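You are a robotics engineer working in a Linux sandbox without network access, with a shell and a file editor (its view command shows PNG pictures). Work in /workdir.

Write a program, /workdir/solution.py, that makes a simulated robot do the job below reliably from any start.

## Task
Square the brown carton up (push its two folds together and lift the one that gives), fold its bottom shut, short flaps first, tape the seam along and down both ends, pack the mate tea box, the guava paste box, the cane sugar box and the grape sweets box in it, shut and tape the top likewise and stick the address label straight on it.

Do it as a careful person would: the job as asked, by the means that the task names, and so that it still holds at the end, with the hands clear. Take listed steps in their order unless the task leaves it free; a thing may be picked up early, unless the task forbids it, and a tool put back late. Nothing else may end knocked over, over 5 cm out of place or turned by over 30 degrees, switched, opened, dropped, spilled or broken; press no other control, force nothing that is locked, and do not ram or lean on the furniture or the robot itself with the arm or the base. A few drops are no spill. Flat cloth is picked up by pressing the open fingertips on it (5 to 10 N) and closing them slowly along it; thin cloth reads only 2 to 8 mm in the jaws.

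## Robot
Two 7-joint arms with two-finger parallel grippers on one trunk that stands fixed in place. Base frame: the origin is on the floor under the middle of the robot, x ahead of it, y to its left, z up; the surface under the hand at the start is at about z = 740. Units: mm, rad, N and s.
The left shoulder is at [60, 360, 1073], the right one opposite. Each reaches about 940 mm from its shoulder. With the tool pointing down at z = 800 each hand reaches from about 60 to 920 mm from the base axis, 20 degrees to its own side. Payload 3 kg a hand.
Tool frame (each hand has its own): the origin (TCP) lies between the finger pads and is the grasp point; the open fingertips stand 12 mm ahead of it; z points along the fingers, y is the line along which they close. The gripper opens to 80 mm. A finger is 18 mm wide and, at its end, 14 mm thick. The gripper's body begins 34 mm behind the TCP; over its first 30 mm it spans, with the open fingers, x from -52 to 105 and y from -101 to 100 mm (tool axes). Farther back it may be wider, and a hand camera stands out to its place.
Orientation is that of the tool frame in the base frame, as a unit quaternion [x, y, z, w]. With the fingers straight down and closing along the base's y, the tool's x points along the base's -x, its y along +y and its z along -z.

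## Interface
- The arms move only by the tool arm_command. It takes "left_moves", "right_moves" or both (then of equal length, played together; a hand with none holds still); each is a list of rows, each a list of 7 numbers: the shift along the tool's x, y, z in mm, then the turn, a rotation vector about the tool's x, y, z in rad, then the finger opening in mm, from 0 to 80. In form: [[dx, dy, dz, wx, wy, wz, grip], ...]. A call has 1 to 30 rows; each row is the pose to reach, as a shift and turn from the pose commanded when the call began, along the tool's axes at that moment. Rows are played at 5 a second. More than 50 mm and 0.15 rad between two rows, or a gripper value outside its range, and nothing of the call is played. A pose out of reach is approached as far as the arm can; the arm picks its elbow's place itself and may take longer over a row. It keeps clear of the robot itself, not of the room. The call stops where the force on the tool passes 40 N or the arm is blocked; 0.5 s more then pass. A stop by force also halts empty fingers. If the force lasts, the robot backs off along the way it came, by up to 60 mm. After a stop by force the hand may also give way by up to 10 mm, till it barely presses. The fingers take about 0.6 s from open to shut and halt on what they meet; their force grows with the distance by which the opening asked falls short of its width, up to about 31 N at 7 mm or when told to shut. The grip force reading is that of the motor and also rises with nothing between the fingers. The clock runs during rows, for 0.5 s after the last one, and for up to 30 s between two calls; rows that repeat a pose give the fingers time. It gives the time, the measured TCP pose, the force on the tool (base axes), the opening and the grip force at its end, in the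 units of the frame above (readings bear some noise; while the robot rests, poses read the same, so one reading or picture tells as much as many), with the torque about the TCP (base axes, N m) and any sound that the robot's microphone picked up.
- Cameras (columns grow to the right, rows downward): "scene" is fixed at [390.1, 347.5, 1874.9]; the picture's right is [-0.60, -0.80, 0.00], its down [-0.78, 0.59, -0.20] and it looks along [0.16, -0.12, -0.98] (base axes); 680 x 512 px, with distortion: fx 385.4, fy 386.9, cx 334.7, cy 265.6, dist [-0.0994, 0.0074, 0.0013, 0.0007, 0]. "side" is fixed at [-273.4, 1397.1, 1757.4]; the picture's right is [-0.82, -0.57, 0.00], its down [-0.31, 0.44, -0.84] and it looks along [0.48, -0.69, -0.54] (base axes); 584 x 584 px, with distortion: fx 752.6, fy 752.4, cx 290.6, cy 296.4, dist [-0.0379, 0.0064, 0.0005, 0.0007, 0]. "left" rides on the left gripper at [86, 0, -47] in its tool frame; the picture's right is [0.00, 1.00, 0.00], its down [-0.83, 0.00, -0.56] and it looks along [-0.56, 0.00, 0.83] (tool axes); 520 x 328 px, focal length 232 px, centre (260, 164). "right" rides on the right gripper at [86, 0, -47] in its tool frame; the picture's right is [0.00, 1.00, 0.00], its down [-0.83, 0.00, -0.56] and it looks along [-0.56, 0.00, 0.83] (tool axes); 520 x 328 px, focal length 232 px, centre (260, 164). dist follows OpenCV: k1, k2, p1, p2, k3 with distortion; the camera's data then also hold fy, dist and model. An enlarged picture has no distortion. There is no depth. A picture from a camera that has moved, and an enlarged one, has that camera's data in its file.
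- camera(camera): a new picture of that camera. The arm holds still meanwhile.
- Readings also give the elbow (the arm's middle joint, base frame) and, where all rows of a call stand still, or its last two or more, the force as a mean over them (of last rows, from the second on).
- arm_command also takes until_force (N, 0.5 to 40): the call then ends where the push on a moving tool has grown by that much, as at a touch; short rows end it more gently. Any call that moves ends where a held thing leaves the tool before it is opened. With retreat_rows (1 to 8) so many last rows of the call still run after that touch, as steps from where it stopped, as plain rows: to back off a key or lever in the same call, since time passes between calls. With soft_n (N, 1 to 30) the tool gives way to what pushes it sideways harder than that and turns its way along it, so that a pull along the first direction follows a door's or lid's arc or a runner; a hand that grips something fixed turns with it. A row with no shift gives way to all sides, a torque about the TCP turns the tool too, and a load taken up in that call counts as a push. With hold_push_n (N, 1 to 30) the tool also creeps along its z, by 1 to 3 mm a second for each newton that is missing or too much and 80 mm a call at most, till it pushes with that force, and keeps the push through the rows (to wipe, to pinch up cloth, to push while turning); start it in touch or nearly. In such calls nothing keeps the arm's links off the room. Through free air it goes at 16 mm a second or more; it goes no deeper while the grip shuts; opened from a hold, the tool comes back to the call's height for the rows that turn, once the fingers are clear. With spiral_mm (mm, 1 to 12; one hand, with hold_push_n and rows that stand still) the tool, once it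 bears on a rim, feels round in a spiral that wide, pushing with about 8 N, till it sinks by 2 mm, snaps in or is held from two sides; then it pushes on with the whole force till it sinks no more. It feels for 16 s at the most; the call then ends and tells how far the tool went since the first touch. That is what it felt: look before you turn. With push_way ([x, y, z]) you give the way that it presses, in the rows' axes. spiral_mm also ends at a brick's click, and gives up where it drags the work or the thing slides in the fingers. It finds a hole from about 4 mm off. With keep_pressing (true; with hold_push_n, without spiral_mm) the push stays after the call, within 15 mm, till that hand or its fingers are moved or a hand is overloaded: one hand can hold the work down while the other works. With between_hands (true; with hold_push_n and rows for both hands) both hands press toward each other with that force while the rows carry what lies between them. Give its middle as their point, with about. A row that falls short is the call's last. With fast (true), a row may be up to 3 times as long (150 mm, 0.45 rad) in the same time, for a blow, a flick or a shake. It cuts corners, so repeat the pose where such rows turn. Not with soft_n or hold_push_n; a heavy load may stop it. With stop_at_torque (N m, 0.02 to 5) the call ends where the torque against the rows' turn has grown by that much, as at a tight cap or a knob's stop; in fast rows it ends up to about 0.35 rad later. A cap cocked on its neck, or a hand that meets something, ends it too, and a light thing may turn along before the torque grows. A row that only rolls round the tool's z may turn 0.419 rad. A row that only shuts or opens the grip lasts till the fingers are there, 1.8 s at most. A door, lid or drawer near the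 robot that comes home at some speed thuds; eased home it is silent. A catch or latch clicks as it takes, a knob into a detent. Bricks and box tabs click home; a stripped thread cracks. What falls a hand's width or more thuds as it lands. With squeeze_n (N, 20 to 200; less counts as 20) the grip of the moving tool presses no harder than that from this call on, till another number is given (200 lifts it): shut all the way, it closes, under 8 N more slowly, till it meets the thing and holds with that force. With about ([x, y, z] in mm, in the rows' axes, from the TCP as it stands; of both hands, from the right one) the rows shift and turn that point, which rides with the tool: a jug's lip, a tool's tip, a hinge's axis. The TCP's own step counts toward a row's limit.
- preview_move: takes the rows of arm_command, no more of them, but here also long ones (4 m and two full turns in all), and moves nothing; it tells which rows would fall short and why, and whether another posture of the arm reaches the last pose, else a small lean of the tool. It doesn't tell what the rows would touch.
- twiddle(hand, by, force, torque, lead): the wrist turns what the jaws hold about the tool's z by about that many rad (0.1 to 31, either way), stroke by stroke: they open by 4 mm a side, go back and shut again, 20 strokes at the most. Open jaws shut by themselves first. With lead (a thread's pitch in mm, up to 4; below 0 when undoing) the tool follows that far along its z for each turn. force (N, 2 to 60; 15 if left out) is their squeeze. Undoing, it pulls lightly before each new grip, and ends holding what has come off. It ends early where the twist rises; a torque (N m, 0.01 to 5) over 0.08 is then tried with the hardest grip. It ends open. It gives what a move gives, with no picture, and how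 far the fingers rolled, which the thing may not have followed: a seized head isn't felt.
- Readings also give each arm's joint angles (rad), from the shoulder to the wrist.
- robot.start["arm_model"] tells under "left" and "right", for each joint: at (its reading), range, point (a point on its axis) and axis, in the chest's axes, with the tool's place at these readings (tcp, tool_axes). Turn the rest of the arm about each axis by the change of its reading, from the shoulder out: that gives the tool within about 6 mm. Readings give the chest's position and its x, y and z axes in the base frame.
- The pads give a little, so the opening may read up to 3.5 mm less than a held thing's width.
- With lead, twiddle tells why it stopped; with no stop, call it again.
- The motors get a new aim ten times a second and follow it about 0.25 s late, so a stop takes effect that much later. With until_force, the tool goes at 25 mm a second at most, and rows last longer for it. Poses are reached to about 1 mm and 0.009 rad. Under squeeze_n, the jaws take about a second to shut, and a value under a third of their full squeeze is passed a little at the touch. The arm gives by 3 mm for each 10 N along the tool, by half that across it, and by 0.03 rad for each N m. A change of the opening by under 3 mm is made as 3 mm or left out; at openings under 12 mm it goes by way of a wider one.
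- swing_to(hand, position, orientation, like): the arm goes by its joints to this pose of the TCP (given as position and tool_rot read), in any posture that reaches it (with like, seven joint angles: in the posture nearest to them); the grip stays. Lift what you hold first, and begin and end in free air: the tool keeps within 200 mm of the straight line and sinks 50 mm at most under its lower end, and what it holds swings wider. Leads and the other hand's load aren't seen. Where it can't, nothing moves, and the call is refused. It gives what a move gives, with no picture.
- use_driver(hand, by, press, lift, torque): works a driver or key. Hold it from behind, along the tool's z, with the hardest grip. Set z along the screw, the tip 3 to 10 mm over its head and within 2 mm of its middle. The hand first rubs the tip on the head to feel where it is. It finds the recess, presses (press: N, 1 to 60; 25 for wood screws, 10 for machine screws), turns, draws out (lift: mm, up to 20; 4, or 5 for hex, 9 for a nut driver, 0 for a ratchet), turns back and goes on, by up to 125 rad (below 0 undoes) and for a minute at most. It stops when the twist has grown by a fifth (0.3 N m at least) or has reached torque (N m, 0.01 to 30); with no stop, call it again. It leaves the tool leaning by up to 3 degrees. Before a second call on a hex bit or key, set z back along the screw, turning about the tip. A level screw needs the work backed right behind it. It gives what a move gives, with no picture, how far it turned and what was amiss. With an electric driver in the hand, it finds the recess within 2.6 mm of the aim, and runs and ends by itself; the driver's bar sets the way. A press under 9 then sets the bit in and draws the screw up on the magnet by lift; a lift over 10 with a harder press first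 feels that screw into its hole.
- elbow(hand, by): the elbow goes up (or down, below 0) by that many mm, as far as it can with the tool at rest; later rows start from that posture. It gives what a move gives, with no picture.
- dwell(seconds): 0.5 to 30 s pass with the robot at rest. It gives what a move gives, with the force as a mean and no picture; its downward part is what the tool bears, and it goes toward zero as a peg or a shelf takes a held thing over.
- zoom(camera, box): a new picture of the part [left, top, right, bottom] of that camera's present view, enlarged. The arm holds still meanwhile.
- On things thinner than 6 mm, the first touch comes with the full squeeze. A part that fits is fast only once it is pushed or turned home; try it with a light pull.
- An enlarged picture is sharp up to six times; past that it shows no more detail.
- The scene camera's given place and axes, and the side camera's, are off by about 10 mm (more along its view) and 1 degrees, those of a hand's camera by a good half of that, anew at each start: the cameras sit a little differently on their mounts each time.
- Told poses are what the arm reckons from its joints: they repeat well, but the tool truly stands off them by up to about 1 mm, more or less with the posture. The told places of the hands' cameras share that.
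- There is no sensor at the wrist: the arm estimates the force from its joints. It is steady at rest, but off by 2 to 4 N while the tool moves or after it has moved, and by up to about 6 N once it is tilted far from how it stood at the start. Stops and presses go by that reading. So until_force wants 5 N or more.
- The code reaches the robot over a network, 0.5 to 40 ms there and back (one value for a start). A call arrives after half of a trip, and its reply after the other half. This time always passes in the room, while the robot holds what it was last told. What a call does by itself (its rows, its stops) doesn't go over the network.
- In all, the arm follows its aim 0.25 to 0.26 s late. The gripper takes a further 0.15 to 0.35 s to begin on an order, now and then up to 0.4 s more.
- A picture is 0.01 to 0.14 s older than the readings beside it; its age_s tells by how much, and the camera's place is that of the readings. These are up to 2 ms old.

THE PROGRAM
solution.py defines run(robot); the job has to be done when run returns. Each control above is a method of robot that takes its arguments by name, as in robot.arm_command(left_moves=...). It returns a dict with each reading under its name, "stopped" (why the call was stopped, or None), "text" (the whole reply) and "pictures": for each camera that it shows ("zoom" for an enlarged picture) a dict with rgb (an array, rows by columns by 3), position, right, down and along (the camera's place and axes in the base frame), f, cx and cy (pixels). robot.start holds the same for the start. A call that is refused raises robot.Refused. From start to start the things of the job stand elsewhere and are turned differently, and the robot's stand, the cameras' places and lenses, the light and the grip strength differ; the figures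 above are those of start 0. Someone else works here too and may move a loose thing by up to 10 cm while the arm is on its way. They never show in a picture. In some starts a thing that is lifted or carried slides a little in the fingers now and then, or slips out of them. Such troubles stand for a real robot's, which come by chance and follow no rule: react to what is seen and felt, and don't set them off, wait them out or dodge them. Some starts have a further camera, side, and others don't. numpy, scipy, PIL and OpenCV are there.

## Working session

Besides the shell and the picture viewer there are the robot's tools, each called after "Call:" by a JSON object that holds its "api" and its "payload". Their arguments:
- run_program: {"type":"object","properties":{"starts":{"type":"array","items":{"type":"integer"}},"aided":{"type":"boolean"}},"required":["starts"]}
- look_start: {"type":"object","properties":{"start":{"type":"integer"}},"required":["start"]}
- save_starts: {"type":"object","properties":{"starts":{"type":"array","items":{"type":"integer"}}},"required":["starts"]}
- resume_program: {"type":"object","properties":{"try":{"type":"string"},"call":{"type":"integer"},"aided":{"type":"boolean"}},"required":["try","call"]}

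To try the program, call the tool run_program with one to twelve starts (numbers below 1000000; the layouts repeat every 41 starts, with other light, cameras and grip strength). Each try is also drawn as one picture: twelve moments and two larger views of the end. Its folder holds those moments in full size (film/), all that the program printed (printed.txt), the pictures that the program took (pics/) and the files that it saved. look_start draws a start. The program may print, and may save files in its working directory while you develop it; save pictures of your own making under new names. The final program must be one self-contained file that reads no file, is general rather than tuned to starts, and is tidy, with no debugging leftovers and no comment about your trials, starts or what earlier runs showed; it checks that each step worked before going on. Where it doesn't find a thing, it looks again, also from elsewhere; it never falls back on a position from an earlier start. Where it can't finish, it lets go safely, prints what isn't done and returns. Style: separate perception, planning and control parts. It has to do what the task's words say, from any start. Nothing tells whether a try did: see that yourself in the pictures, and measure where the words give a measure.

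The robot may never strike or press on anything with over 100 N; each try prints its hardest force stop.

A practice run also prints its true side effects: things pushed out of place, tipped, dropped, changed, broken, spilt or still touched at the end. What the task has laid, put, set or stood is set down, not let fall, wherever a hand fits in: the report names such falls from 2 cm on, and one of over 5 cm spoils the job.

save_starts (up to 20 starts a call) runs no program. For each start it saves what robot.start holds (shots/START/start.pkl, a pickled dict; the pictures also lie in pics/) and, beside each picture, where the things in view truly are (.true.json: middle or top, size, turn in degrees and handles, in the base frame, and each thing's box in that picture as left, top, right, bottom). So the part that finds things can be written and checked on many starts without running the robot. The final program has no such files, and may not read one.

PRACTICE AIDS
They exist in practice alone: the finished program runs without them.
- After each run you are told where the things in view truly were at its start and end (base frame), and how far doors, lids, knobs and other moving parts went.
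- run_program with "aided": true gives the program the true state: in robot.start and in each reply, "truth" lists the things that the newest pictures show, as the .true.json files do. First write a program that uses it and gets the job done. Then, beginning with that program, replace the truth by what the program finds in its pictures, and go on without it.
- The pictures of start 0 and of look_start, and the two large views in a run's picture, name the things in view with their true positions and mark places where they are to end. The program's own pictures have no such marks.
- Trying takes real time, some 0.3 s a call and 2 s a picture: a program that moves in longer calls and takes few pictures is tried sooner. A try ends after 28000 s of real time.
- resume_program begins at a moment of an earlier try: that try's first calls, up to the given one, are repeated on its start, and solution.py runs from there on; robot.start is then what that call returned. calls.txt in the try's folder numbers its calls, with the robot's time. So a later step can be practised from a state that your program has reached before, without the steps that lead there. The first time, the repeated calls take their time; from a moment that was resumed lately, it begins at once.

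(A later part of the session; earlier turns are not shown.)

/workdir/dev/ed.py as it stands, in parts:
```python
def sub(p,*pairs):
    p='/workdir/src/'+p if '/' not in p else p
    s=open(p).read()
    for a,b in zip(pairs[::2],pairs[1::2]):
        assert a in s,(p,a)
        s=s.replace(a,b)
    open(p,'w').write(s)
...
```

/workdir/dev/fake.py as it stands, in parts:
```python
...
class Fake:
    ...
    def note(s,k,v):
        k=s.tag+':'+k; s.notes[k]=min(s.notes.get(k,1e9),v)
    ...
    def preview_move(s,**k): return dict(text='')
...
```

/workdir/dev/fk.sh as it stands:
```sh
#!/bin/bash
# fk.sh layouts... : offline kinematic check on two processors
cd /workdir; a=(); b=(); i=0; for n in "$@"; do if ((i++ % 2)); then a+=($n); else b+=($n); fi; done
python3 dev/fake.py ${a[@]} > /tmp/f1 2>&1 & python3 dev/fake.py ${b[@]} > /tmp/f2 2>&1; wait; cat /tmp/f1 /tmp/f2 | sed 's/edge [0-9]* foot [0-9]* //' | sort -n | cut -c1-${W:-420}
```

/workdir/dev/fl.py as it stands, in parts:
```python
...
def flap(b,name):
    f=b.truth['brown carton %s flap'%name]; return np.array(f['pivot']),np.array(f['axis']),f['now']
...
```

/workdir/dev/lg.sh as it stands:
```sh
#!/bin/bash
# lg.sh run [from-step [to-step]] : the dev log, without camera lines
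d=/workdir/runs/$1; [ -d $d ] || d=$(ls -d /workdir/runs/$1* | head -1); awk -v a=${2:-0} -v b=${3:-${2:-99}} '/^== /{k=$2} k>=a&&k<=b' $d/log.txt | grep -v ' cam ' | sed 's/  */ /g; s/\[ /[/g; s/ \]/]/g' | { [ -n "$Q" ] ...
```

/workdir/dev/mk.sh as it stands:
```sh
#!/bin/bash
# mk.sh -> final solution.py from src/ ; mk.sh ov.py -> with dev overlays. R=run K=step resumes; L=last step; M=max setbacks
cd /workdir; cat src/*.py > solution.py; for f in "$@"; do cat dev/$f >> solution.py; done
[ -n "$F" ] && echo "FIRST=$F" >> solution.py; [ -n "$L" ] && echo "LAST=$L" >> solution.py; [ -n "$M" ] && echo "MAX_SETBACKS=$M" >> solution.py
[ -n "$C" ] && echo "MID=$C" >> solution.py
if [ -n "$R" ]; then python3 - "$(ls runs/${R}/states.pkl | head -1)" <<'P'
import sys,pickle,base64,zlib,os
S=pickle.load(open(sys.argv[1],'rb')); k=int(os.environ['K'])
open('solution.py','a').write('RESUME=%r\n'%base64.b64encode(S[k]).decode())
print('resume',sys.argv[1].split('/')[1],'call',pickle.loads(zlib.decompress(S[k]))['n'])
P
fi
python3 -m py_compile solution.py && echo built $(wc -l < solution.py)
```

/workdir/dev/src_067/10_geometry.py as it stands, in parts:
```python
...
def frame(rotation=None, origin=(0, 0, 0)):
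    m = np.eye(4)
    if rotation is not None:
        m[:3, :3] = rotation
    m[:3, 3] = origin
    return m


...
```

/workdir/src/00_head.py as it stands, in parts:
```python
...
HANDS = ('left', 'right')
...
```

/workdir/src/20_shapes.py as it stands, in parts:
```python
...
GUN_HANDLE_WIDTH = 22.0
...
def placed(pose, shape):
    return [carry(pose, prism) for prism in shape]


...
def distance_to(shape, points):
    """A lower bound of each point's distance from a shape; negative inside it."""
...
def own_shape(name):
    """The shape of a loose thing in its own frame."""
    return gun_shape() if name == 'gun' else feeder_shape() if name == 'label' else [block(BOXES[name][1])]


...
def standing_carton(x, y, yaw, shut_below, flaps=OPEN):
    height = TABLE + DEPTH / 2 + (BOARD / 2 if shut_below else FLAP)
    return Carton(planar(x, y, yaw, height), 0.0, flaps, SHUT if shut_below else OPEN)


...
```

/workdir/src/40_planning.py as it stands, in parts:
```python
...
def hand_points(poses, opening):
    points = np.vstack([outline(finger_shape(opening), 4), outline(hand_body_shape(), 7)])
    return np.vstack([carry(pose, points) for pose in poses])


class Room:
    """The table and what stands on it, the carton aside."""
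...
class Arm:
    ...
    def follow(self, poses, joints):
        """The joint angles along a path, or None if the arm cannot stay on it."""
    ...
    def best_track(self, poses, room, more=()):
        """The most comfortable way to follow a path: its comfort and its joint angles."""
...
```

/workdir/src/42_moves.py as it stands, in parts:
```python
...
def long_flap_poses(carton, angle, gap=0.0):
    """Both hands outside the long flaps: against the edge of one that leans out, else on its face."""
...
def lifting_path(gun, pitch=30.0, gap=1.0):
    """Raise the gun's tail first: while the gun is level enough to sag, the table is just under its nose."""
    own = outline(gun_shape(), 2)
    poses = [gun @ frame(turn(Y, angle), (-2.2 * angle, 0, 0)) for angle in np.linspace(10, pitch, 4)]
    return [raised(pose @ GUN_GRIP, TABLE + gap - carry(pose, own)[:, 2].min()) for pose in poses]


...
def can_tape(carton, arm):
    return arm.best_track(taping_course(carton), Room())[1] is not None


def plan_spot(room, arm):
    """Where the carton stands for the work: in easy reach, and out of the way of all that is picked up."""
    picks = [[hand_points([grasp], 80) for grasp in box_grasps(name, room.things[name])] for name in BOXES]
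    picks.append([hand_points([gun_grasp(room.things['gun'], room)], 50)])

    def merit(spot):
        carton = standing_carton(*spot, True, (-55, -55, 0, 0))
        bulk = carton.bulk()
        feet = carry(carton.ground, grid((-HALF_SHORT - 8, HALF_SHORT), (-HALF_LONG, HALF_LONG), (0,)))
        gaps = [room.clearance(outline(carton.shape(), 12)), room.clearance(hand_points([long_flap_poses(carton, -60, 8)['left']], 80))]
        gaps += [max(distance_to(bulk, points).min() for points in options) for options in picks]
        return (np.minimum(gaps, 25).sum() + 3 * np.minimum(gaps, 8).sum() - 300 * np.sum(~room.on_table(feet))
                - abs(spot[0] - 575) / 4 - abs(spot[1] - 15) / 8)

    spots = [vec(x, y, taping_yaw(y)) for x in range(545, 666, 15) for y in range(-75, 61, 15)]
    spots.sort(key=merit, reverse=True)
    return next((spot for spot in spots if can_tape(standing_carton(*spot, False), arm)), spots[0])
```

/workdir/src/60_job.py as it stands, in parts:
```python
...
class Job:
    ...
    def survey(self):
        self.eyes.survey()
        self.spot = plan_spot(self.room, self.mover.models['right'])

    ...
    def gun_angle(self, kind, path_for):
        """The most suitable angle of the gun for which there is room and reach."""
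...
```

```bash
cd /workdir && sed -n 381,700p src/60_job.py
```

```text
    def holds_gun(self):
        return self.gun_home is not None and self.arms.holds('right', GUN_HANDLE_WIDTH)

    def gun_seat(self):
        return find_gun_seat(*self.eyes.look('right'), self.arms.pose('right'))

    def take_gun(self):
        arms, gun = self.arms, self.eyes.see_thing('gun', 'right')
        grasp = gun_grasp(gun, self.room, self.carton.shape())
        self.mover.travel({'right': [backed(grasp, 45), grasp] + lifting_path(gun)}, {'right': 50})
        self.eyes.confirm_thing('gun', 'right', 'red', gun_red_shape())
        expect(not arms.move({'right': grasp}, settle=1, until_force=15), 'the fingers do not get round the handle')
        arms.grip({'right': 0}, squeeze_n=200)
        self.gun_home = gun if self.gun_home is None else self.gun_home
        self.gun_pitch = self.gun_angle('pitch', partial(lifting_path, gun))
        arms.work({'right': lifting_path(gun, self.gun_pitch)}, speed=50, spin=15, settle=1)
        expect(self.holds_gun(), 'the tape gun is not in the hand')

    def gun_angle(self, kind, path_for):
        """The most suitable angle of the gun for which there is room and reach."""
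        angles = gun_angles(kind, self.arms.strength('right'))
        for angle in angles[:-1]:
            points = hand_points(path_for(angle)[1:], GUN_HANDLE_WIDTH)
            if (min(self.room.clearance(points, ['gun']), points[:, 2].min() - TABLE) > 5
                    and self.arms.can_follow({'right': path_for(angle)})):
                return angle
        return angles[-1]

    def put_gun_back(self):
        """A gun that hangs by its tail can only be laid down from upright, which leaves it the other way round."""
        if not self.holds_gun():
            return
        arms, seat, gun, pitch = self.arms, self.gun_seat(), self.gun_home, self.gun_pitch
        if seat[0, 3] > 0:
            gun, pitch = gun @ planar(*2 * outline(gun_shape())[:, :2].mean(0), 180), 75
        grasp = gun_grasp(gun, self.room, self.carton.shape()) @ seat
        path = [pose @ seat for pose in lifting_path(gun, pitch, 5)[::-1]]
        self.mover.bring('right', 'gun', inverse(GUN_GRIP @ seat), [raised(path[0], 40)] + path + [grasp],
                         self.carton.shape())
        arms.work({'right': path}, speed=50, spin=15)
        arms.move({'right': raised(grasp, -1)}, speed=20, spin=10, until_force=12)
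        arms.grip({'right': 50}, settle=2)
        self.room.things['gun'] = gun
        arms.work({'right': backed(arms.aim['right'], 50)}, speed=80)

    def withdraw_gun(self):
        self.release_carton()
        if self.holds_gun():
            tool = self.arms.aim['right']
            outward = unit((carry(tool @ inverse(GUN_GRIP), GUN_ROLLER) - self.carton.frame[:3, 3]) * (0, 1, 1))
            self.arms.work({'right': [shifted(tool, 20 * outward), shifted(tool, 20 * outward + 60 * Z)]})

    def lay_tape(self):
        """One strip: up the right end, along the seam and down the left end."""
        arms, carton, end = self.arms, self.carton, HALF_LONG
        lift = 0.0

        def checked_seat():
            found = self.gun_seat()
            expect(max(apart(found, np.eye(4))) < 8, 'the tape gun has shifted in the fingers')
            return found

        def poses(*stations):
            return [raised(taping_pose(carton, *station), lift) @ seat for station in stations]

        def roll(*stations, speed=30):
            arms.work({'right': poses(*stations)}, speed=speed, spin=30, settle=1)

        def catches(slant, depth):
            arms.sounds.clear()
            roll((-end - 20, -45, slant), speed=50)
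            checked_seat()
            roll((-end - 2 + depth, -45, slant), speed=15)
            roll((-end - 1 + depth, -35, slant), (-end + 1 + depth, -9, slant))
            roll((-end - 13, -7, slant))
            return any('rip' in sound for sound in arms.sounds)

        self.mover.height = carton.crease + 275
        self.mover.bring('right', 'gun', inverse(GUN_GRIP), taping_course(carton), carton.shape())
        seat = checked_seat()
        slant = self.gun_angle('right end', lambda s: poses((-end - 20, -45, s), (-end, -45, s), (-end, -7, s)))
        expect(catches(slant, 0) or catches(slant, 5), 'the tape does not catch on the carton')
        roll((-end - 12, 11, slant / 2 + 9), (-end - 4, 17, 15), (-end + 8, 17, 5))
        free = arms.force('right')[2]
        roll((-end + 8, 8, 0), speed=15)
        lift = np.clip((arms.force('right')[2] - free - 16) / 3, -6, 8)
        roll((-end + 70, 8, 5))
        self.release_carton()
        roll((5, 8, -5), (55, 8, -10), (end - 9, 8, -20), speed=35)
        roll((end - 6, 11, -45), (end - 4, 14, -60), (end + 10, 14, -68), (end + 16, 6, -75))
        lift = 0.0
        slant = self.gun_angle('left end', lambda s: poses((end + 17, -14, s), (end + 18, -48, s)))
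        roll((end + 17, -14, slant))
        self.hold_carton(0, 0)
        checked_seat()
        roll((end + 2, -14, slant), speed=15)
        roll((end + 2, -48, slant))
        roll((end + 18, -48, slant + 3))
        self.release_carton()
        roll((end + 30, -30, -60), (end + 30, 60, -50), (0, 70, -20), speed=80)

    # ---- the boxes

    def pack(self, name):
        """The first box goes to one end of the carton, the others are stacked in its middle."""
        first = name == next(iter(BOXES))
        self.straighten()
        fallen_in = name in self.lifted and shows_inside(self.eyes.see_inside(), name, self.carton)
        if not fallen_in:
            self.put_in(name, self.take_box(name), first)
        for _ in range(3):
            self.eyes.see_carton()
            views = self.eyes.see_inside()
            expect(shows_inside(views, name, self.carton), f'the {name} is not in the carton')
            box = find_box_inside(views, name, self.carton, self.stack) if first or fallen_in else None
            if box is None or not self.rearrange(name, box, first):
                break
        del self.room.things[name]
        if not first and (box is None or abs(box[1, 3]) < 45):
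            self.stack += BOXES[name][1][2]

    def roll_for(self, first):
        """A box on the carton's floor is put down by a hand that is rolled toward the first box's end, or from it."""
        return self.first_end * (25 if first else -7 if self.stack == CARTON_FLOOR else 0)

    def way_to_box(self, name):
        """A box that has fallen on its side, or lies where the hand has no room, is pushed first."""
        arms, room, arm = self.arms, self.room, self.mover.models['left']
        for _ in range(4):
            box = self.eyes.see_thing(name, 'left')
            path = lies_flat(box) and plan_box_pick(name, box, room, self.carton, arm)
            if path:
                return path
            path = plan_box_push(name, room, self.carton, arm)
            self.mover.travel({'left': path}, {'left': 0}, self.carton.shape())
            expect(not arms.move({'left': path[1]}, until_force=8), f'the {name} is not where it was seen')
            arms.work({'left': path[2]}, speed=10, settle=1)
            arms.work({'left': path[3:]})
        raise Setback(f'there is no room to grasp the {name}')

    def take_box(self, name):
        arms, size = self.arms, BOXES[name][1]
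        path = self.way_to_box(name)
        grasp = path[1]
        self.mover.travel({'left': path}, {'left': 80}, self.carton.shape())
        self.eyes.confirm_thing(name, 'left', 'other', [block(size)])
        expect(not arms.move({'left': grasp}, settle=1, until_force=15), f'the fingers do not get round the {name}')
        arms.grip_gently('left', size[1])
        with on_setback(arms.grip, {'left': 80}):
            expect(arms.holds('left', size[1]), f'the fingers have missed the {name}')
        self.lifted.add(name)
        self.box_home = name, grasp
        arms.work({'left': raised(grasp, 45)}, speed=60)
        expect(arms.holds('left', size[1]), f'the {name} has not come up with the hand')
        return grasp

    def put_in(self, name, grasp, first):
        arms, size = self.arms, BOXES[name][1]
        in_hand = box_in_hand(self.room.things[name], grasp)
        path = packing_path(self.carton, name, in_hand, self.roll_for(first), self.stack)
        self.mover.bring('left', name, in_hand, path, self.carton.shape())
        with on_setback(self.mover.retreat, 'left', path):
            if self.reach_down(path) and name not in self.balked:
                self.balked.add(name)
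                raise Setback(f'the {name} meets something on its way down')
            top = carry(arms.pose('left') @ in_hand, corners(size))[:, 2].max()
            expect(top < self.carton.crease - 5, f'the {name} does not go down into the carton')
            expect(arms.holds('left', size[1]), f'the {name} has left the hand')
        self.let_box_go(name, first)

    def let_box_go(self, name, first):
        arms = self.arms
        arms.grip({'left': BOXES[name][1][1] + 6})
        arms.work({'left': raised(arms.aim['left'], 40)})
        arms.resume_aim('left')
        if first:
            self.nudge(self.first_end)
        self.leave_carton()

    def put_box_back(self):
        name, grasp = self.box_home or (None, None)
        if name and self.arms.holds('left', BOXES[name][1][1]):
            self.mover.travel({'left': [raised(grasp, 25)]})
            self.arms.move({'left': raised(grasp, -1)}, until_force=8)
            self.arms.grip({'left': 80})

    def reach_down(self, path):
        """Go down into the carton till something is touched; returns whether that was before the last stretch."""
        self.arms.move({'left': path[1]})
        self.arms.raise_elbow('left')       # which keeps the wrist off the short flap
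        early = self.arms.move({'left': path[2:4]}, speed=25, spin=18, until_force=8)
        if not early:
            self.arms.move({'left': path[4]}, speed=10, until_force=6)
        return early

    def leave_carton(self):
        self.arms.work({'left': inside_pose(self.carton, 0, max(self.carton.crease, self.arms.aim['left'][2, 3]))})

    def nudge(self, end):
        """Slide a box on the carton's floor from beside the middle to the end."""
        arms, path = self.arms, nudging_path(self.carton, end)
        arms.work({'left': path[0]}, spin=25)
        arms.work({'left': path[1]}, opening={'left': 0}, settle=4)
        if not arms.move({'left': path[2:]}, speed=15, spin=15, until_force=10):
            for opening in (25, 45, 60, 70, 40):
                arms.grip({'left': opening}, settle=0)

    def rearrange(self, name, box, first):
        """Shift a box, given in the carton's frame, to where the short flaps pass it; False if it stays."""
        arms, size, y = self.arms, BOXES[name][1], box[1, 3]
        alone = self.stack == CARTON_FLOOR and (first or y * self.first_end < 0)
        if first and abs(y) > 28:
            self.first_end = int(np.sign(y))
        centred = np.abs(carry(box, corners(size))[:, 1]).max() < 39
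        aside, askew = alone and abs(y) > 28, abs(wrap(yaw_of(box), 180)) > 30
        if abs(y) > (66 if alone else 45) or centred and not first or askew and not aside:
            return False
        path = reaching_path(self.carton, np.clip(y, -20, 20), box[2, 3] + size[2] / 2 - 5)
        self.mover.travel({'left': path}, {'left': 76}, self.carton.shape())
        with on_setback(self.mover.retreat, 'left', path):
            if aside:
                arms.move({'left': path[1]})
                self.nudge(int(np.sign(y)))
            elif not self.reach_down(path):
                arms.grip_gently('left', size[1])
                in_hand = box_in_hand(self.carton.ground @ box, arms.aim['left'])
                path = packing_path(self.carton, name, in_hand, self.roll_for(first), self.stack)
                arms.work({'left': [raised(arms.aim['left'], 12), raised(path[-1], 12)]}, speed=20, spin=12)
                arms.move({'left': path[-1]}, speed=10, until_force=6)
                self.let_box_go(name, first)
        self.leave_carton()
        return True

    # ---- the label

    def label(self):
        if find_label_on(self.eyes.views, self.carton) is None:
            if self.label_side is None:
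                self.peel_label()
            self.lay_label()
        self.press_label()
        askew = abs(wrap(yaw_of(self.see_label()) - yaw_of(self.carton.ground), 90))
        if askew > 8:
            print(f'The label is stuck on {askew:.0f} degrees askew.')

    def see_label(self):
        self.eyes.see_carton()
        label = find_label_on(self.eyes.views, self.carton)
        expect(label is not None, 'the label is not on the carton')
        return label

    def peel_label(self):
        arms, label = self.arms, self.eyes.see_thing('label', 'right')
        side = max((1, -1), key=lambda side: self.mover.models['right'].best_track(
            peeling_path(label, side) + laying_path(self.carton, side), self.room)[0])
        path = peeling_path(label, side)
        self.mover.park('left')
        self.mover.travel({'right': path + laying_path(self.carton, side)}, {'right': LABEL_OPENING})
        self.eyes.confirm_thing('label', 'right', 'white', [block(LABEL)])
        with on_setback(self.mover.retreat, 'right', path[:4]):
            arms.move({'right': path[1]})
            arms.work({'right': path[2:4]}, speed=25, settle=1)
        arms.grip({'right': 0}, settle=4)
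        self.label_side = side
        arms.work({'right': path[4:]}, speed=35)

    def lay_label(self):
        arms, path = self.arms, laying_path(self.carton, self.label_side)
        self.mover.travel({'right': path})
        self.hold_carton(90, 38)
        with on_setback(self.mover.retreat, 'right', path[:3]):
            arms.move({'right': path[1:3]}, speed=100, settle=5)
        self.label_side = None
        with suppress(Setback):
            arms.work({'right': path[3:]}, speed=25, settle=1)
        arms.grip({'right': 20})
        arms.work({'right': shifted(arms.aim['right'], self.carton.ground[:3, :3] @ (0, -45, 0))}, speed=25)
        arms.work({'right': raised(arms.aim['right'], 50)}, speed=60)
        self.release_carton()

    def press_label(self):
        label = self.see_label()
        presses = [fingertips(turn(Z, yaw_of(self.carton.ground)) @ pointing_down(-90), point)
                   for point in carry(label, grid((-38, 0, 38), [0], [0]))]
        self.mover.park('left')
        self.mover.travel({'right': [raised(presses[0], 30)]}, {'right': 20})
        for press in presses:
            self.arms.work({'right': [raised(press, 15), raised(press, -3), raised(press, 15)]}, speed=25)


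def run(robot):
    job = Job(robot)
    steps = job.steps()
    for index, (name, step) in enumerate(steps):
        if not job.attempt(name, step):
            with suppress(Setback):
                job.empty_hands()
                job.stand_back()
            print('Not done:', ', '.join(name for name, _ in steps[index:]))
            return
    with suppress(Setback):
        job.mover.park(*HANDS)
    print('Done.')
```

```bash
cd /workdir && cat dev/fake.py; cat dev/ov.py; cat dev/ld.py; cat dev/l.sh
```

```text
# kinematic stand-in: checks plans of all layouts without the simulator
exec(open('/workdir/dev/ld.py').read())
import json,viz,traceback
import os
V=os.environ.get('V')
class Fake:
    class Refused(Exception): pass
    def __init__(s,n):
        s.start=pickle.load(open(f'/workdir/shots/{n}/start.pkl','rb')); s.start.pop('pictures'); st=s.start
        ch=frame(np.transpose(st['chest axes']),st['chest position']); s.m={h:Arm(st['arm_model'][h],ch,SIDE[h]) for h in HANDS}
        s.q={h:s.m[h].at.copy() for h in HANDS}; s.P={h:frame(Rotation.from_quat(st[h+'_tool_rot']).as_matrix(),st[h+'_position']) for h in HANDS}; s.w=both(80); s.t=0; s.notes={}; s.tag=''; s.job=None
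    def rep(s,text=''):
        r=dict(text=text,stopped=None,clock=s.t)
        for h in HANDS: r.update({h+'_position':s.P[h][:3,3],h+'_tool_rot':Rotation.from_matrix(s.P[h][:3,:3]).as_quat(),h+'_contact_force':[0,0,0],h+'_grip_width':s.w[h],h+'_joint angles':s.q[h]})
        return r
    def note(s,k,v):
        k=s.tag+':'+k; s.notes[k]=min(s.notes.get(k,1e9),v)
    def mutual(s):
        if np.linalg.norm(s.P['left'][:3,3]-s.P['right'][:3,3])>520: return
        sh={};cap={}
        for h in HANDS:
            own=finger_shape(s.w[h])+hand_body_shape()[:3]
            if h=='right' and s.w[h]==0 and s.tag.startswith('tap'): own=own+placed(inverse(GUN_GRIP),gun_shape())
            sh[h]=placed(s.P[h],own); pt=s.m[h].forward(s.q[h])[2]; fl=carry(s.P[h],(0,0,-125))
            cap[h]=np.vstack([np.linspace(a,b,6) for a,b in ((pt[3],pt[5]),(pt[5],pt[6]),(pt[6],fl))])
        g=np.linalg.norm(cap['left'][:,None]-cap['right'][None],axis=-1).min()-105
        G={'cc':g}
        for a,b in (HANDS,HANDS[::-1]):
            for i,pr in enumerate(sh[a]): G['%s%d-h'%(a[0],i)]=distance_to([pr],outline(sh[b],6)).min(); G['%s%d-c'%(a[0],i)]=distance_to([pr],cap[b]).min()-52
        k=min(G,key=G.get)
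        if G[k]<(-8 if k[1:]=='2-h' else 0): s.note('mutual@%s %s'%([f.name for f in traceback.extract_stack() if f.name not in ('go','work','move','call','arm_command','mutual','travel')][-1],k),G[k])
    def arm_command(s,**k):
        P00=dict(s.P)
        for i in range(len(k.get('left_moves') or k['right_moves'])):
            if i%2: s.mutual()
            for h in HANDS:
                if h+'_moves' not in k: continue
                P0=P00[h]; row=k[h+'_moves'][i]
                P=P0@frame(Rotation.from_rotvec(row[3:6]).as_matrix(),row[:3]); d,a=apart(P,s.P[h]); assert d<=50 and a<=8.59
                q=s.m[h].solve(P,s.q[h])
                if q is None:
                    s.note(h[0]+' UNREACH',0)
                    if V: print('UNREACH',s.tag,[f.name for f in traceback.extract_stack()[-6:-3]],h,P[:3,3],s.q[h])
                else:
                    s.q[h]=q; L=s.m[h].limits; sp=np.minimum(q-L[:,0],L[:,1]-q)
                    if sp.min()<.05: s.note(h[0]+' j%d'%(sp.argmin()+1),sp.min())
                    if q[3]<.6: s.note(h[0]+' stretch',q[3])
                s.P[h]=P; s.w[h]=row[6]
                if P[2,3]<1050 and s.job.room.things:
                    skip=[n for n in s.job.room.things if np.linalg.norm(s.job.room.things[n][:2,3]-P[:2,3])<62]
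                    c=s.job.room.clearance(hand_points([P],row[6] or 22),skip)
                    if c<2: s.note(h[0]+' gap',c)
        if V=='2' and s.tag.startswith('tap'): print(s.tag,[f.name for f in traceback.extract_stack()[-6:-3]][-2:],*[(s.P[h][:3,3].round(),s.q[h],s.m[h].forward(s.q[h])[2][3].round()) for h in HANDS if h+'_moves' in k])
        s.t+=len(k.get('left_moves') or k['right_moves'])/5+.5; return s.rep()
    def swing_to(s,hand,position,orientation,like):
        for q in np.linspace(s.q[hand],like,12):
            s.q[hand]=q; s.P[hand]=s.m[hand].forward(q)[0]; s.mutual()
        s.P[hand]=frame(Rotation.from_quat(orientation).as_matrix(),position); s.q[hand]=np.array(like); s.t+=4; s.sw=getattr(s,'sw',0)+1; [s.note('swing with load',0) for _ in [0] if s.w[hand]==0 and s.tag[:3] in('tap','pac','sti','put')]; return s.rep()
    def elbow(s,**k): return s.rep()
    def preview_move(s,**k): return dict(text='')
    def dwell(s,seconds): s.t+=seconds; return s.rep()
def truth_of(n):
    t={}
    for f in glob.glob(f'/workdir/shots/{n}/pics/*.true.json'):
        for o in json.load(open(f))['things']: t[o['name']]=o
    return t
def expect(c,m): pass
Arms.holds=lambda s,h,w: s.opening[h]<w and (w!=22 or h=='right' and J.gun_home is not None)
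Lookout.look=lambda s,*h: [FV() for _ in h]
Lookout.confirm_carton=Lookout.confirm_thing=lambda s,*h,**k: None
Lookout.finder=lambda s,n: (lambda v: J.room.things[n])
def find_gun_seat(*a): return np.eye(4)
_pbd=plan_box_push
def plan_box_push(name,room,*a):
    p=_pbd(name,room,*a); sh=(p[3]-p[2])[:3,3]; r.note('DRAG %s'%sh,0); room.things[name]=shifted(room.things[name],sh); return p
Arms.strength=lambda s,h: float(os.environ.get('G',18))
class Snd(list):
    def clear(s): pass
_ai=Arms.__init__
def ai(s,r): _ai(s,r); s.sounds=Snd(['rip'])
Arms.__init__=ai
def is_taped(*a): return False
def shows_inside(*a): return True
class FV:
    def adapt(s,p): pass
def find_box_inside(*a): return None
def find_label_on(v,c): return c.ground@planar(-35,0,90,c.crease+2) if J.seen_label else None
_ll=Job.lay_label
def ll(s): _ll(s); s.seen_label=True
Job.lay_label=ll; Job.seen_label=False
_pf=Arms.force
Arms.force=lambda s,h: vec(0,0,0) if not J.arms.robot.tag.startswith('squ') else (s.aim[h]-s.aim[HANDS[h=='left']])[:3,3]/np.linalg.norm((s.aim[h]-s.aim[HANDS[h=='left']])[:3,3])*np.clip((398-np.linalg.norm((s.aim[h]-s.aim[HANDS[h=='left']])[:3,3]))*1.1,0,31)
class FakeJob(Job):
    def survey(s):
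        t=truth_of(s.n); o=t['brown carton']; c=carry(planar(*o['centre'][:2],o['yaw']+90),(0,-75,0)); s.eyes.carton=lying_carton(*c[:2],o['yaw']+90,FLAT); T=s.room.things
        for n in BOXES: T[n]=planar(*t[n]['centre'][:2],t[n]['yaw'],t[n]['centre'][2])
        l=t['address label']; T['label']=planar(*l['centre'][:2],l['yaw']+90,815)
        g=t.get('red tape gun'); T['gun']=planar(*g['handles'][0][:2],g['yaw'],769) if g else planar(l['centre'][0]-30,l['centre'][1]+150,5,769)
        v=viz.load(f'/workdir/shots/{s.n}/pics/000_scene.png'); im=viz.ortho(v,740,300,1100,-600,700,k=.2,grid=0).astype(float)[::-1,::-1]
        blue=(im[...,2]-im[...,0])>.12*im[...,1]; edge=300+5*np.argmax(blue.mean(1)>.15)
        white=(im.min(2)>150)[:,100:160].mean(1); white[:88]=0; foot=300+5*np.argmax(white>.5) if (white>.5).any() else 1000; foot=max(foot,c[0]+160)
        P=plane_points(0,5.); s.room.top=(P[...,0]>edge).astype(np.uint8); s.room.relief=np.where((P[...,0]>foot)&(abs(P[...,1]-c[1])<210),np.minimum(1.45*(P[...,0]-foot)+10,275),0)
        s.mover.rise(*HANDS); s.spot=plan_spot(s.room,s.mover.models['right']); s.info='edge %d foot %d spot %s'%(edge,foot,s.spot[:2])
def find_carton(views,*g): return g[0]
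def find_gun(v): return J.room.things['gun']
def find_label(v): return J.room.things['label']
def find_box(v,name): return J.room.things[name]
if V=='3':
    _lt=Mover.leads_to
    def lt(s,hand,way,path,comfort,more):
        m=s.models[hand]; a=m.follow([s.arms.aim[hand]]+way,s.arms.joints(hand)); b=None if a is None else m.follow(way[-1:]+path,a[-1])
        if len(way)>1 and r.tag.startswith(os.environ['T']): print(r.tag,way[0][:3,3],way[-1][:3,3],'want %.2f across %.2f path %.2f'%(comfort,m.comfort(a,s.room),m.comfort(b,s.room,more)),s.arms.joints(hand),None if a is None else (a.min(0),a.max(0)))
        return _lt(s,hand,way,path,comfort,more)
    Mover.leads_to=lt
for n in map(int,sys.argv[1:]):
    r=Fake(n); J=r.job=FakeJob(r); J.n=n; t0=time.time()
    for name,step in J.steps():
        r.tag=''.join(w[:3] for w in name.split() if w not in('the','carton','on','its','box'))
        try: step()
        except Setback as e:
            r.note('SETBACK '+str(e)[:40],0)
            if V: print([f.name for f in traceback.extract_tb(e.__traceback__)],{k:place_of(v) for k,v in J.room.things.items()})
    print(n,J.info,'t%d sw%d cpu%d'%(r.t,r.sw,time.time()-t0),' '.join('[%s %.1f]'%kv for kv in r.notes.items()),flush=True)


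# ---------------- dev overlay
import pickle, zlib, base64, sys, time, traceback
from PIL import Image
np.set_printoptions(precision=1, suppress=True, linewidth=250)
class D: n = 0; truth = {}; job = None; f = open('log.txt', 'w'); states = {}; k = 0; stop_after = None; fits = []
def log(*a): print(*a, file=D.f, flush=True)
def tstate():
    t = D.truth; c = t.get('brown carton')
    if not c: return ''
    fl = ' '.join('%s=%.0f' % (k.split()[2][0] + k.split()[3][0], v['now']) for k, v in sorted(t.items()) if 'flap' in k and abs(v.get('now', 0)) > 3)
    w = t.get('brown carton left wall', {}).get('now', -1)
    return 'C%s y%.0f t%.0f w%.0f %s' % (np.round(c['centre']).astype(int), c['yaw'], c.get('tilt', 0), w, fl)
_call = Arms.call
def call(s, control, **a):
    try: r = _call(s, control, **a)
    except s.robot.Refused as e:
        log('#%d REFUSED %s %s' % (D.n, control, e)); raise
    D.n += 1
    tr = r.get('truth')
    if tr is not None:
        if isinstance(tr, dict): tr = tr.get('things', [])
        new = {o['name']: o for o in tr}
        for k, o in new.items():
            old = D.truth.get(k)
            if old and not k.startswith('brown') and 'centre' in o and np.linalg.norm(np.subtract(o['centre'], old['centre'])) > 3 and min(np.linalg.norm(s.pose(h)[:3, 3] - o['centre']) for h in HANDS) > 130:
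                log('   MOVED', k, old['centre'], o['centre'], o['yaw'])
        D.truth.update(new)
    fr = [f.name for f in traceback.extract_stack()[:-1] if f.name not in ('call', '<lambda>', '<listcomp>', 'move', 'run', 'picture', '<module>', 'wrapped', 'work', 'go', '_run_code', 'attempt')][-2:]
    if control == 'preview_move':
        if 'fall short' in r['text']: log('#%d preview' % D.n, r['text'][:260].replace(chr(10), ' '))
        return r
    if control in ('camera', 'zoom'): log('#%d cam %s' % (D.n, a['camera'])); return r
    hs = [h for h in HANDS if h + '_moves' in a or a.get('hand') == h] or HANDS
    ex = [l for l in r['text'].splitlines() if l.startswith('heard') or 'out of reach' in l or 'fell short' in l]
    g = D.truth.get('red tape gun')
    if g and tr is not None and 'red tape gun' in new and s.opening['right'] == 0 and 15 < s.width('right') < 30:
        a_, b_ = carry(inverse(s.pose('right')), [g['handles'][0], g['centre']]); d_ = b_ - a_; dr = np.arctan2(d_[2], -d_[0])
        ex.insert(0, 'GUN droop %.0f dx %.0f dz %.0f f%.0f' % (np.degrees(dr), 59 - a_[0] * np.cos(dr) + a_[2] * np.sin(dr), a_[2] * np.cos(dr) + a_[0] * np.sin(dr) - 2, r['right_grip_force']))
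    if 'grip_gently' in fr: ex.append('f%.1f' % r['left_grip_force'])
    log('#%d %.0fs %s%s' % (D.n, r['clock'], '/'.join(fr), '' if control == 'arm_command' else ' ' + control), *['%s%s F%s w%.0f%s' % (h[0].upper(), s.pose(h)[:3, 3].round().astype(int), s.force(h), s.width(h), ' q%s' % s.joints(h) if fr[-1] in ('travel', 'swing', 'bring', 'raise_elbow') else '') for h in hs], '|', tstate(), r['stopped'] or '', *[e[:200] for e in ex])
    return r
Arms.call = call
_ra = Arms.resume_aim
def resume_aim(s, *hands):
    for h in hands:
        d, a = apart(s.aim[h], s.pose(h))
        if d > 1.8 or a > .8: log('   sync', h, s.pose(h)[:3, 3] - s.aim[h][:3, 3], '%.1f' % a)
    _ra(s, *hands)
Arms.resume_aim = resume_aim
def true_carton():
    t = D.truth; c = t.get('brown carton')
    return c
def sheet(views, shape, name):
    ims = []
    for v in views[-4:]:
        im = v.rgb.astype(np.uint8).copy()
        if shape is not None:
            m = v.silhouette(shape); im[(m - cv2.erode(m, np.ones((3, 3), np.uint8))) > 0] = (255, 255, 0)
        ims.append(im)
    Image.fromarray(np.hstack(ims)).save('v%03d_%s.jpg' % (D.n, name), quality=88)
_fit_carton = fit_carton
def fit_carton(views, guess, reaches=(14, 10, 6, 4, 3, 2)):
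    c, f = _fit_carton(views, guess, reaches)
    front = min((carry(c.frame, (sx * (SHORT / 2 * cos(c.skew) + BOARD / 2), sx * SHORT / 2 * sin(c.skew), 0)) for sx in (1, -1)), key=lambda p: np.linalg.norm(p - D.truth['brown carton']['centre'])) if 'brown carton' in D.truth else 0
    err = '' if 'brown carton' not in D.truth else 'err%s %.1f' % (front - D.truth['brown carton']['centre'], wrap(yaw_of(c.ground) - D.truth['brown carton']['yaw'] - 90, 180))
    log('   carton', place_of(c.ground), 'skew %.1f' % c.skew, np.array(c.flaps), 'sup %.2f/%d' % (f.support, f.length), 'moved', f.values[:3], err, '|', tstate())
    sheet(views, c.shape(), 'carton'); D.fits.append((D.n, guess, [(v.rgb.astype(np.uint8), v.told, v.focal, v.centre, v.clear > .5, v.lens) for v in views] if len(views) < 5 else None, dict(D.truth)))
    return c, f
_locate = locate
def locate(views, colour, shape, z, guess, *a, **k):
    pose, f = _locate(views, colour, shape, z, guess, *a, **k); err = ''
    if D.truth:
        key = lambda o: o['handles'][0] if o['name'] == 'red tape gun' else o['centre']
        o = min((o for o in D.truth.values() if 'centre' in o and not o['name'].startswith('brown')), key=lambda o: np.linalg.norm(pose[:2, 3] - key(o)[:2]))
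        err = '%s err%s %.1f' % (o['name'], pose[:2, 3] - key(o)[:2], wrap(yaw_of(pose) - o['yaw'], 90))
    log('   locate', colour, f.values, 'score %.2f' % (guess[3] if len(guess) > 3 else 0), 'sup %.2f/%d' % (f.support, f.length), err)
    if len(views) < 5: sheet(views, placed(pose, shape), colour)
    return pose, f
def logged(name, show=lambda r: r):
    f = globals()[name]
    def g(*a, **k):
        r = f(*a, **k); log('   %s ->' % name, show(r)); return r
    globals()[name] = g
logged('find_box_inside', lambda r: r if r is None else r[:3, 3]); logged('is_taped'); logged('find_label_on', lambda r: r if r is None else place_of(r))
_fgs = find_gun_seat
def find_gun_seat(view, tool):
    r = _fgs(view, tool); log('   seat', r[:3, 3], np.degrees(rotation_vector(r[:3, :3]))[1].round(1)); sheet([view], placed(tool @ inverse(GUN_GRIP @ r), gun_red_shape()[:1]), 'seat'); return r
logged('plan_box_push', lambda p: (p[2][:3, 3], p[-2][:3, 3], p[2][:3, 2]))
logged('find_box', lambda r: r if r is None else (r[:3, 3], r[2, :3]))
_shows_inside = shows_inside
def shows_inside(views, name, carton):
    inside = inside_points(carton)
    log('   inside', name, {c: '%.3f' % share_of(views, c, inside) for c, _ in BOXES.values()}, [(k[:4], np.round(carry(inverse(carton.ground), D.truth[k]['centre'])).astype(int).tolist(), round(wrap(D.truth[k]['yaw'] - yaw_of(carton.ground), 180)), D.truth[k].get('tilt')) for k in BOXES if k in D.job.lifted and k in D.truth])
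    D.fits.append((-D.n, carton, [(v.rgb.astype(np.uint8), v.told, v.focal, v.centre, v.clear > .5, v.lens) for v in views], dict(D.truth)))
    o = D.truth[name]; log('   shows', _shows_inside(views, name, carton)); return bool(np.all(np.abs(carry(inverse(carton.ground), o['centre'])[:2]) < (75, 110))) if globals().get('CHEAT') else _shows_inside(views, name, carton)
_ga = Job.gun_angle
def ga(s, kind, f):
    r = _ga(s, kind, f); log('   angle', kind, '%.0f' % r, 'of', gun_angles(kind, s.arms.strength('right'))); return r
Job.gun_angle = ga
_steps = Job.steps
def snapshot(job, index):
    own = {k: v for k, v in vars(job).items() if k not in ('arms', 'mover', 'room', 'eyes', 'outcomes')}
    c = job.carton
    S = dict(own=own, room=vars(job.room), lenses={h: (l.error, l.cast) for h, l in job.eyes.lenses.items()}, carton=c and vars(c), aim=job.arms.aim, opening=job.arms.opening, height=job.mover.height, index=index, n=D.n, truth=D.truth, model=D.model)
    D.states[index] = zlib.compress(pickle.dumps(S)); pickle.dump(D.states, open('states.pkl', 'wb'))
def steps(job):
    D.job = job; out = []; first = 0
    if 'RESUME' in globals():
        S = D.S; first = globals().get('FIRST', S['index']); vars(job).update({k: v for k, v in S['own'].items() if k != 'doubts'}); vars(job.room).update(S['room'])
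        for h, (e, c) in S['lenses'].items(): job.eyes.lenses[h].error, job.eyes.lenses[h].cast = e, c
        job.eyes.carton = S['carton'] and Carton(**S['carton']); job.mover.height, D.n, D.truth = S['height'], S['n'], S['truth']
        if 'MID' in globals(): D.n = MID; job.lifted |= set(list(BOXES)[:max(first - 8, 0)]); job.take_stock()
        else: job.arms.aim, job.arms.opening = S['aim'], S['opening']
    def wrap_step(i, name, step):
        def wrapped():
            if i not in D.states: snapshot(job, i)
            log('== %d %s (after call %d)' % (i, name, D.n))
            try: return step()
            except Setback as e:
                log('   SETBACK', e); D.k += 1
                if D.k >= globals().get('MAX_SETBACKS', 99): print('%s: %s' % (name, e)); raise Quit()
                raise
        return wrapped
    return [(name, wrap_step(i, name, step)) for i, (name, step) in enumerate(_steps(job))][first:globals().get('LAST', 98) + 1]
Job.steps = steps
class Quit(BaseException): pass
_run = run
def run(robot):
    if 'RESUME' in globals():
        D.S = pickle.loads(zlib.decompress(base64.b64decode(RESUME))); robot.start.update(D.S['model'])
    D.model = {k: robot.start[k] for k in ('arm_model', 'chest axes', 'chest position')}
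    tr = robot.start.get('truth')
    if tr: D.truth.update({o['name']: o for o in (tr.get('things') if isinstance(tr, dict) else tr)})
    try: _run(robot)
    except Quit: pass
    finally:
        open('fits.pkl', 'wb').write(zlib.compress(pickle.dumps([(n, vars(g), vs and [(cv2.imencode('.png', v[0])[1], *v[1:5], vars(v[5])) for v in vs], t) for n, g, vs, t in D.fits]), 1))
        log('END', D.n, tstate())
import glob,pickle,sys,time
sys.path.insert(0,'/workdir/dev')
exec(''.join(open(f).read() for f in sorted(glob.glob('/workdir/src/*.py'))))
from viz import hcat,vcat,save
np.set_printoptions(precision=1,suppress=True,linewidth=200)
import zlib
def state(run,k):
    S=pickle.loads(zlib.decompress(pickle.load(open(glob.glob('/workdir/runs/%s*/states.pkl'%run)[0],'rb'))[k]))
    room=Room(); vars(room).update(S['room']); m=S['model']
    chest=frame(np.transpose(m['chest axes']),m['chest position'])
    return S,room,S['carton'] and Carton(**S['carton']),{h:Arm(m['arm_model'][h],chest,SIDE[h]) for h in HANDS}
#!/bin/bash
# compact log: l.sh run a b
/workdir/dev/lg.sh "$@" | sed -E 's/ t90 w9?[0-9]+//; s/ (bb|fb|lb|rb)=[89][0-9]//g; s/\/call2//; s/stopped in row ([0-9]+) \((left|right) hand\): /STOP\1 /; s/the force on the tool changed by as much as was asked.*/touch/; s/; the commanded pose.*//' | grep -v "preview\|sync"
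```

```bash
cd /workdir && cp -r src dev/src_074 && G=20 dev/fk.sh 39 26 31 40 0 24 30 33 17; V=1 G=20 python3 dev/fake.py 26 | head -20
```

```text
0 spot [575.  30.] t750 sw8 cpu25 [tapbot:r j5 0.0] [taptop:r j5 0.0] [taptop:r gap -4.0] [stilab:swing with load 0.0]
17 spot [575.  30.] t743 sw5 cpu23 [squ:l gap 1.0] [tapbot:r j5 0.0] [taptop:r gap -1.9] [stilab:swing with load 0.0]
24 spot [575.  30.] t761 sw6 cpu29 [tapbot:r j5 0.0] [taptop:r j5 0.0] [taptop:r gap -4.0] [stilab:swing with load 0.0]
26 spot [635.  15.] t739 sw3 cpu26 [tapbot:r j5 0.0] [tapbot:r stretch 0.6] [taptop:r stretch 0.5] [taptop:r UNREACH 0.0]
30 spot [575.  30.] t748 sw7 cpu25 [tapbot:r j5 0.0] [taptop:r j5 0.0] [taptop:r gap -4.0] [stilab:swing with load 0.0]
31 spot [635.  15.] t752 sw5 cpu25 [tapbot:r j5 0.0] [taptop:r stretch 0.5] [taptop:r UNREACH 0.0]
33 spot [575.  30.] t752 sw7 cpu26 [tapbot:r j5 0.0] [taptop:r j5 0.0] [taptop:r gap -4.0] [stilab:swing with load 0.0]
39 spot [620. -30.] t729 sw7 cpu25 [tapbot:r j5 0.0] [pacmattea:l stretch 0.5] [pacguapas:l stretch 0.5] [paccansug:l stretch 0.4] [pacgraswe:l stretch 0.4] [shutop:SETBACK the work is out of the left arm's reach 0.0] [stilab:swing with load 0.0]
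40 spot [635.  15.] t757 sw5 cpu27 [squ:l gap 1.0] [tapbot:r j5 0.0] [taptop:r stretch 0.5] [taptop:r UNREACH 0.0] [stilab:swing with load 0.0]
UNREACH taptop ['lay_tape', 'roll', 'work'] right [638.8 314.8 878.2] [ 1.1  1.6 -0.4  0.5 -1.4  1.  -2.5]
UNREACH taptop ['lay_tape', 'roll', 'work'] right [638.8 314.8 878.2] [ 1.1  1.6 -0.4  0.5 -1.4  1.  -2.5]
26 edge 540 foot 1005 spot [635.  15.] t739 sw3 cpu25 [tapbot:r j5 0.0] [tapbot:r stretch 0.6] [taptop:r stretch 0.5] [taptop:r UNREACH 0.0]
```

```bash
cd /workdir && python3 - <<'E'
s=open('dev/fake.py').read()
s=s.replace("""    def preview_move(s,**k): return dict(text='')
""","""    def preview_move(s,**k):
        (h,rows),=[(h,k[h+'_moves']) for h in HANDS if h+'_moves' in k]
        t=s.m[h].follow([s.P[h]]+[s.P[h]@frame(Rotation.from_rotvec(r[3:6]).as_matrix(),r[:3]) for r in rows],s.q[h])
        return dict(text='' if t is not None else 'fall short')
""")
s=s.replace("""                    if c<2: s.note(h[0]+' gap',c)
""","""                    if c<2:
                        s.note(h[0]+' gap',c)
                        if V: print('GAP',s.tag,[f.name for f in traceback.extract_stack()[-6:-3]],h,P[:3,3],P[:3,2],'%.1f'%c,{n:round(distance_to(placed(p,own_shape(n)),hand_points([P],row[6] or 22)).min()) for n,p in s.job.room.things.items()})
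""")
open('dev/fake.py','w').write(s)
E
(V=1 G=20 python3 dev/fake.py 0 > /tmp/a &  V=1 G=20 python3 dev/fake.py 26 17 > /tmp/b; wait); head -20 /tmp/a; head -20 /tmp/b
```

```text
GAP taptop ['catches', 'roll', 'work'] right [ 575.8 -262.4  906.9] [ 1.  0. -0.] -0.0 {'label': 0, 'gun': 54}
GAP taptop ['catches', 'roll', 'work'] right [ 575.9 -264.6  898.2] [ 1.  0. -0.] -4.0 {'label': -4, 'gun': 48}
GAP taptop ['catches', 'roll', 'work'] right [ 575.9 -264.6  898.2] [ 1.  0. -0.] -4.0 {'label': -4, 'gun': 48}
GAP taptop ['catches', 'roll', 'work'] right [ 575.8 -261.6  898.2] [ 1.  0. -0.] -2.7 {'label': -3, 'gun': 48}
GAP taptop ['catches', 'roll', 'work'] right [ 575.8 -258.6  898.2] [ 1.  0. -0.] -2.7 {'label': -3, 'gun': 46}
GAP taptop ['catches', 'roll', 'work'] right [ 575.8 -255.6  898.2] [ 1.  0. -0.] -0.4 {'label': 0, 'gun': 43}
GAP taptop ['catches', 'roll', 'work'] right [ 575.7 -252.6  898.2] [ 1.  0. -0.] 1.2 {'label': 1, 'gun': 40}
GAP taptop ['catches', 'roll', 'work'] right [ 575.7 -249.6  898.2] [ 1.  0. -0.] 1.2 {'label': 1, 'gun': 37}
0 edge 405 foot 885 spot [575.  30.] t750 sw8 cpu28 [tapbot:r j5 0.0] [taptop:r j5 0.0] [taptop:r gap -4.0] [stilab:swing with load 0.0]
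26 edge 540 foot 1005 spot [635.  15.] t739 sw3 cpu29 [tapbot:r j5 0.0] [tapbot:r stretch 0.6] [taptop:r stretch 0.6]
GAP squ ['square', 'push_folds', 'work'] left [539.5 250.3 783. ] [ 0.2 -0.4 -0.9] 1.0 {'mate tea box': 1, 'guava paste box': 62, 'cane sugar box': 57, 'grape sweets box': 21, 'label': 495, 'gun': 416}
GAP squ ['square', 'push_folds', 'work'] left [537.  256.9 783. ] [ 0.2 -0.4 -0.9] 1.0 {'mate tea box': 1, 'guava paste box': 56, 'cane sugar box': 59, 'grape sweets box': 21, 'label': 501, 'gun': 423}
GAP squ ['square', 'push_folds', 'work'] left [534.5 263.4 783. ] [ 0.2 -0.4 -0.9] 1.0 {'mate tea box': 1, 'guava paste box': 49, 'cane sugar box': 60, 'grape sweets box': 25, 'label': 507, 'gun': 430}
GAP taptop ['catches', 'roll', 'work'] right [ 575.9 -264.6  898.2] [ 1.  0. -0.] -1.9 {'label': -2, 'gun': 51}
GAP taptop ['catches', 'roll', 'work'] right [ 575.9 -264.6  898.2] [ 1.  0. -0.] -1.9 {'label': -2, 'gun': 51}
GAP taptop ['catches', 'roll', 'work'] right [ 575.8 -261.6  898.2] [ 1.  0. -0.] 1.0 {'label': 1, 'gun': 48}
GAP taptop ['catches', 'roll', 'work'] right [ 575.8 -258.6  898.2] [ 1.  0. -0.] 1.2 {'label': 1, 'gun': 48}
GAP taptop ['catches', 'roll', 'work'] right [ 575.8 -255.6  898.2] [ 1.  0. -0.] 1.6 {'label': 2, 'gun': 48}
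17 edge 430 foot 840 spot [575.  30.] t743 sw5 cpu25 [squ:l gap 1.0] [tapbot:r j5 0.0] [taptop:r gap -1.9] [stilab:swing with load 0.0]
```

```bash
cd /workdir && python3 - <<'E'
exec(open('dev/ed.py').read())
sub('src/42_moves.py','''def plan_spot(room, arm):
''','''def in_reach(spot, arms):
    """Whether the right arm can tape a carton at a spot and the left one, with some to spare, get behind its far flap."""
    spread = standing_carton(*spot, True, (-60, -60, 0, 0))
    behind = arms['left'].best_track([long_flap_poses(spread, -60, 25)['left']], Room())[1]
    return behind is not None and can_tape(standing_carton(*spot, False), arms['right'])


def plan_spot(room, arms):
''','''    return next((spot for spot in spots if can_tape(standing_carton(*spot, False), arm)), spots[0])''','''    return next((spot for spot in spots if in_reach(spot, arms)), spots[0])''')
sub('src/60_job.py',"plan_spot(self.room, self.mover.models['right'])","plan_spot(self.room, self.mover.models)",
"self.gun_angle('pitch', partial(lifting_path, gun))","self.gun_angle('pitch', lambda pitch: lifting_path(gun, pitch)[1:])",
"hand_points(path_for(angle)[1:], GUN_HANDLE_WIDTH)","hand_points(path_for(angle), GUN_HANDLE_WIDTH)")
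sub('dev/fake.py',"s.mover.models['right']); s.info","s.mover.models); s.info")
E
G=20 dev/fk.sh 39 26 31 40 0 24 17 30
```

```text
0 spot [575.  30.] t749 sw8 cpu27 [tapbot:r j5 0.0] [stilab:swing with load 0.0]
17 spot [575.  30.] t742 sw5 cpu27 [squ:l gap 1.0] [tapbot:r j5 0.0] [stilab:swing with load 0.0]
24 spot [575.  30.] t760 sw6 cpu31 [tapbot:r j5 0.0] [taptop:r j5 0.0] [stilab:swing with load 0.0]
26 spot [635.  30.] t737 sw3 cpu28 [tapbot:r j5 0.0] [tapbot:r stretch 0.6] [taptop:r stretch 0.6]
30 spot [575.  30.] t748 sw7 cpu28 [tapbot:r j5 0.0] [taptop:r j5 0.0] [stilab:swing with load 0.0]
31 spot [635.  30.] t750 sw5 cpu28 [tapbot:r j5 0.0]
39 spot [605. -15.] t748 sw5 cpu29 [tapbot:r j5 0.0] [stilab:swing with load 0.0]
40 spot [635.  30.] t754 sw5 cpu28 [squ:l gap 1.0] [tapbot:r j5 0.0] [stilab:swing with load 0.0]
```

```bash
cd /workdir && M=10 dev/mk.sh ov.py && (nohup bash -c 'G=20 dev/fk.sh $(seq 0 40) > /tmp/fk_all.txt' >/dev/null 2>&1 &)
```

```text
built 2455
```

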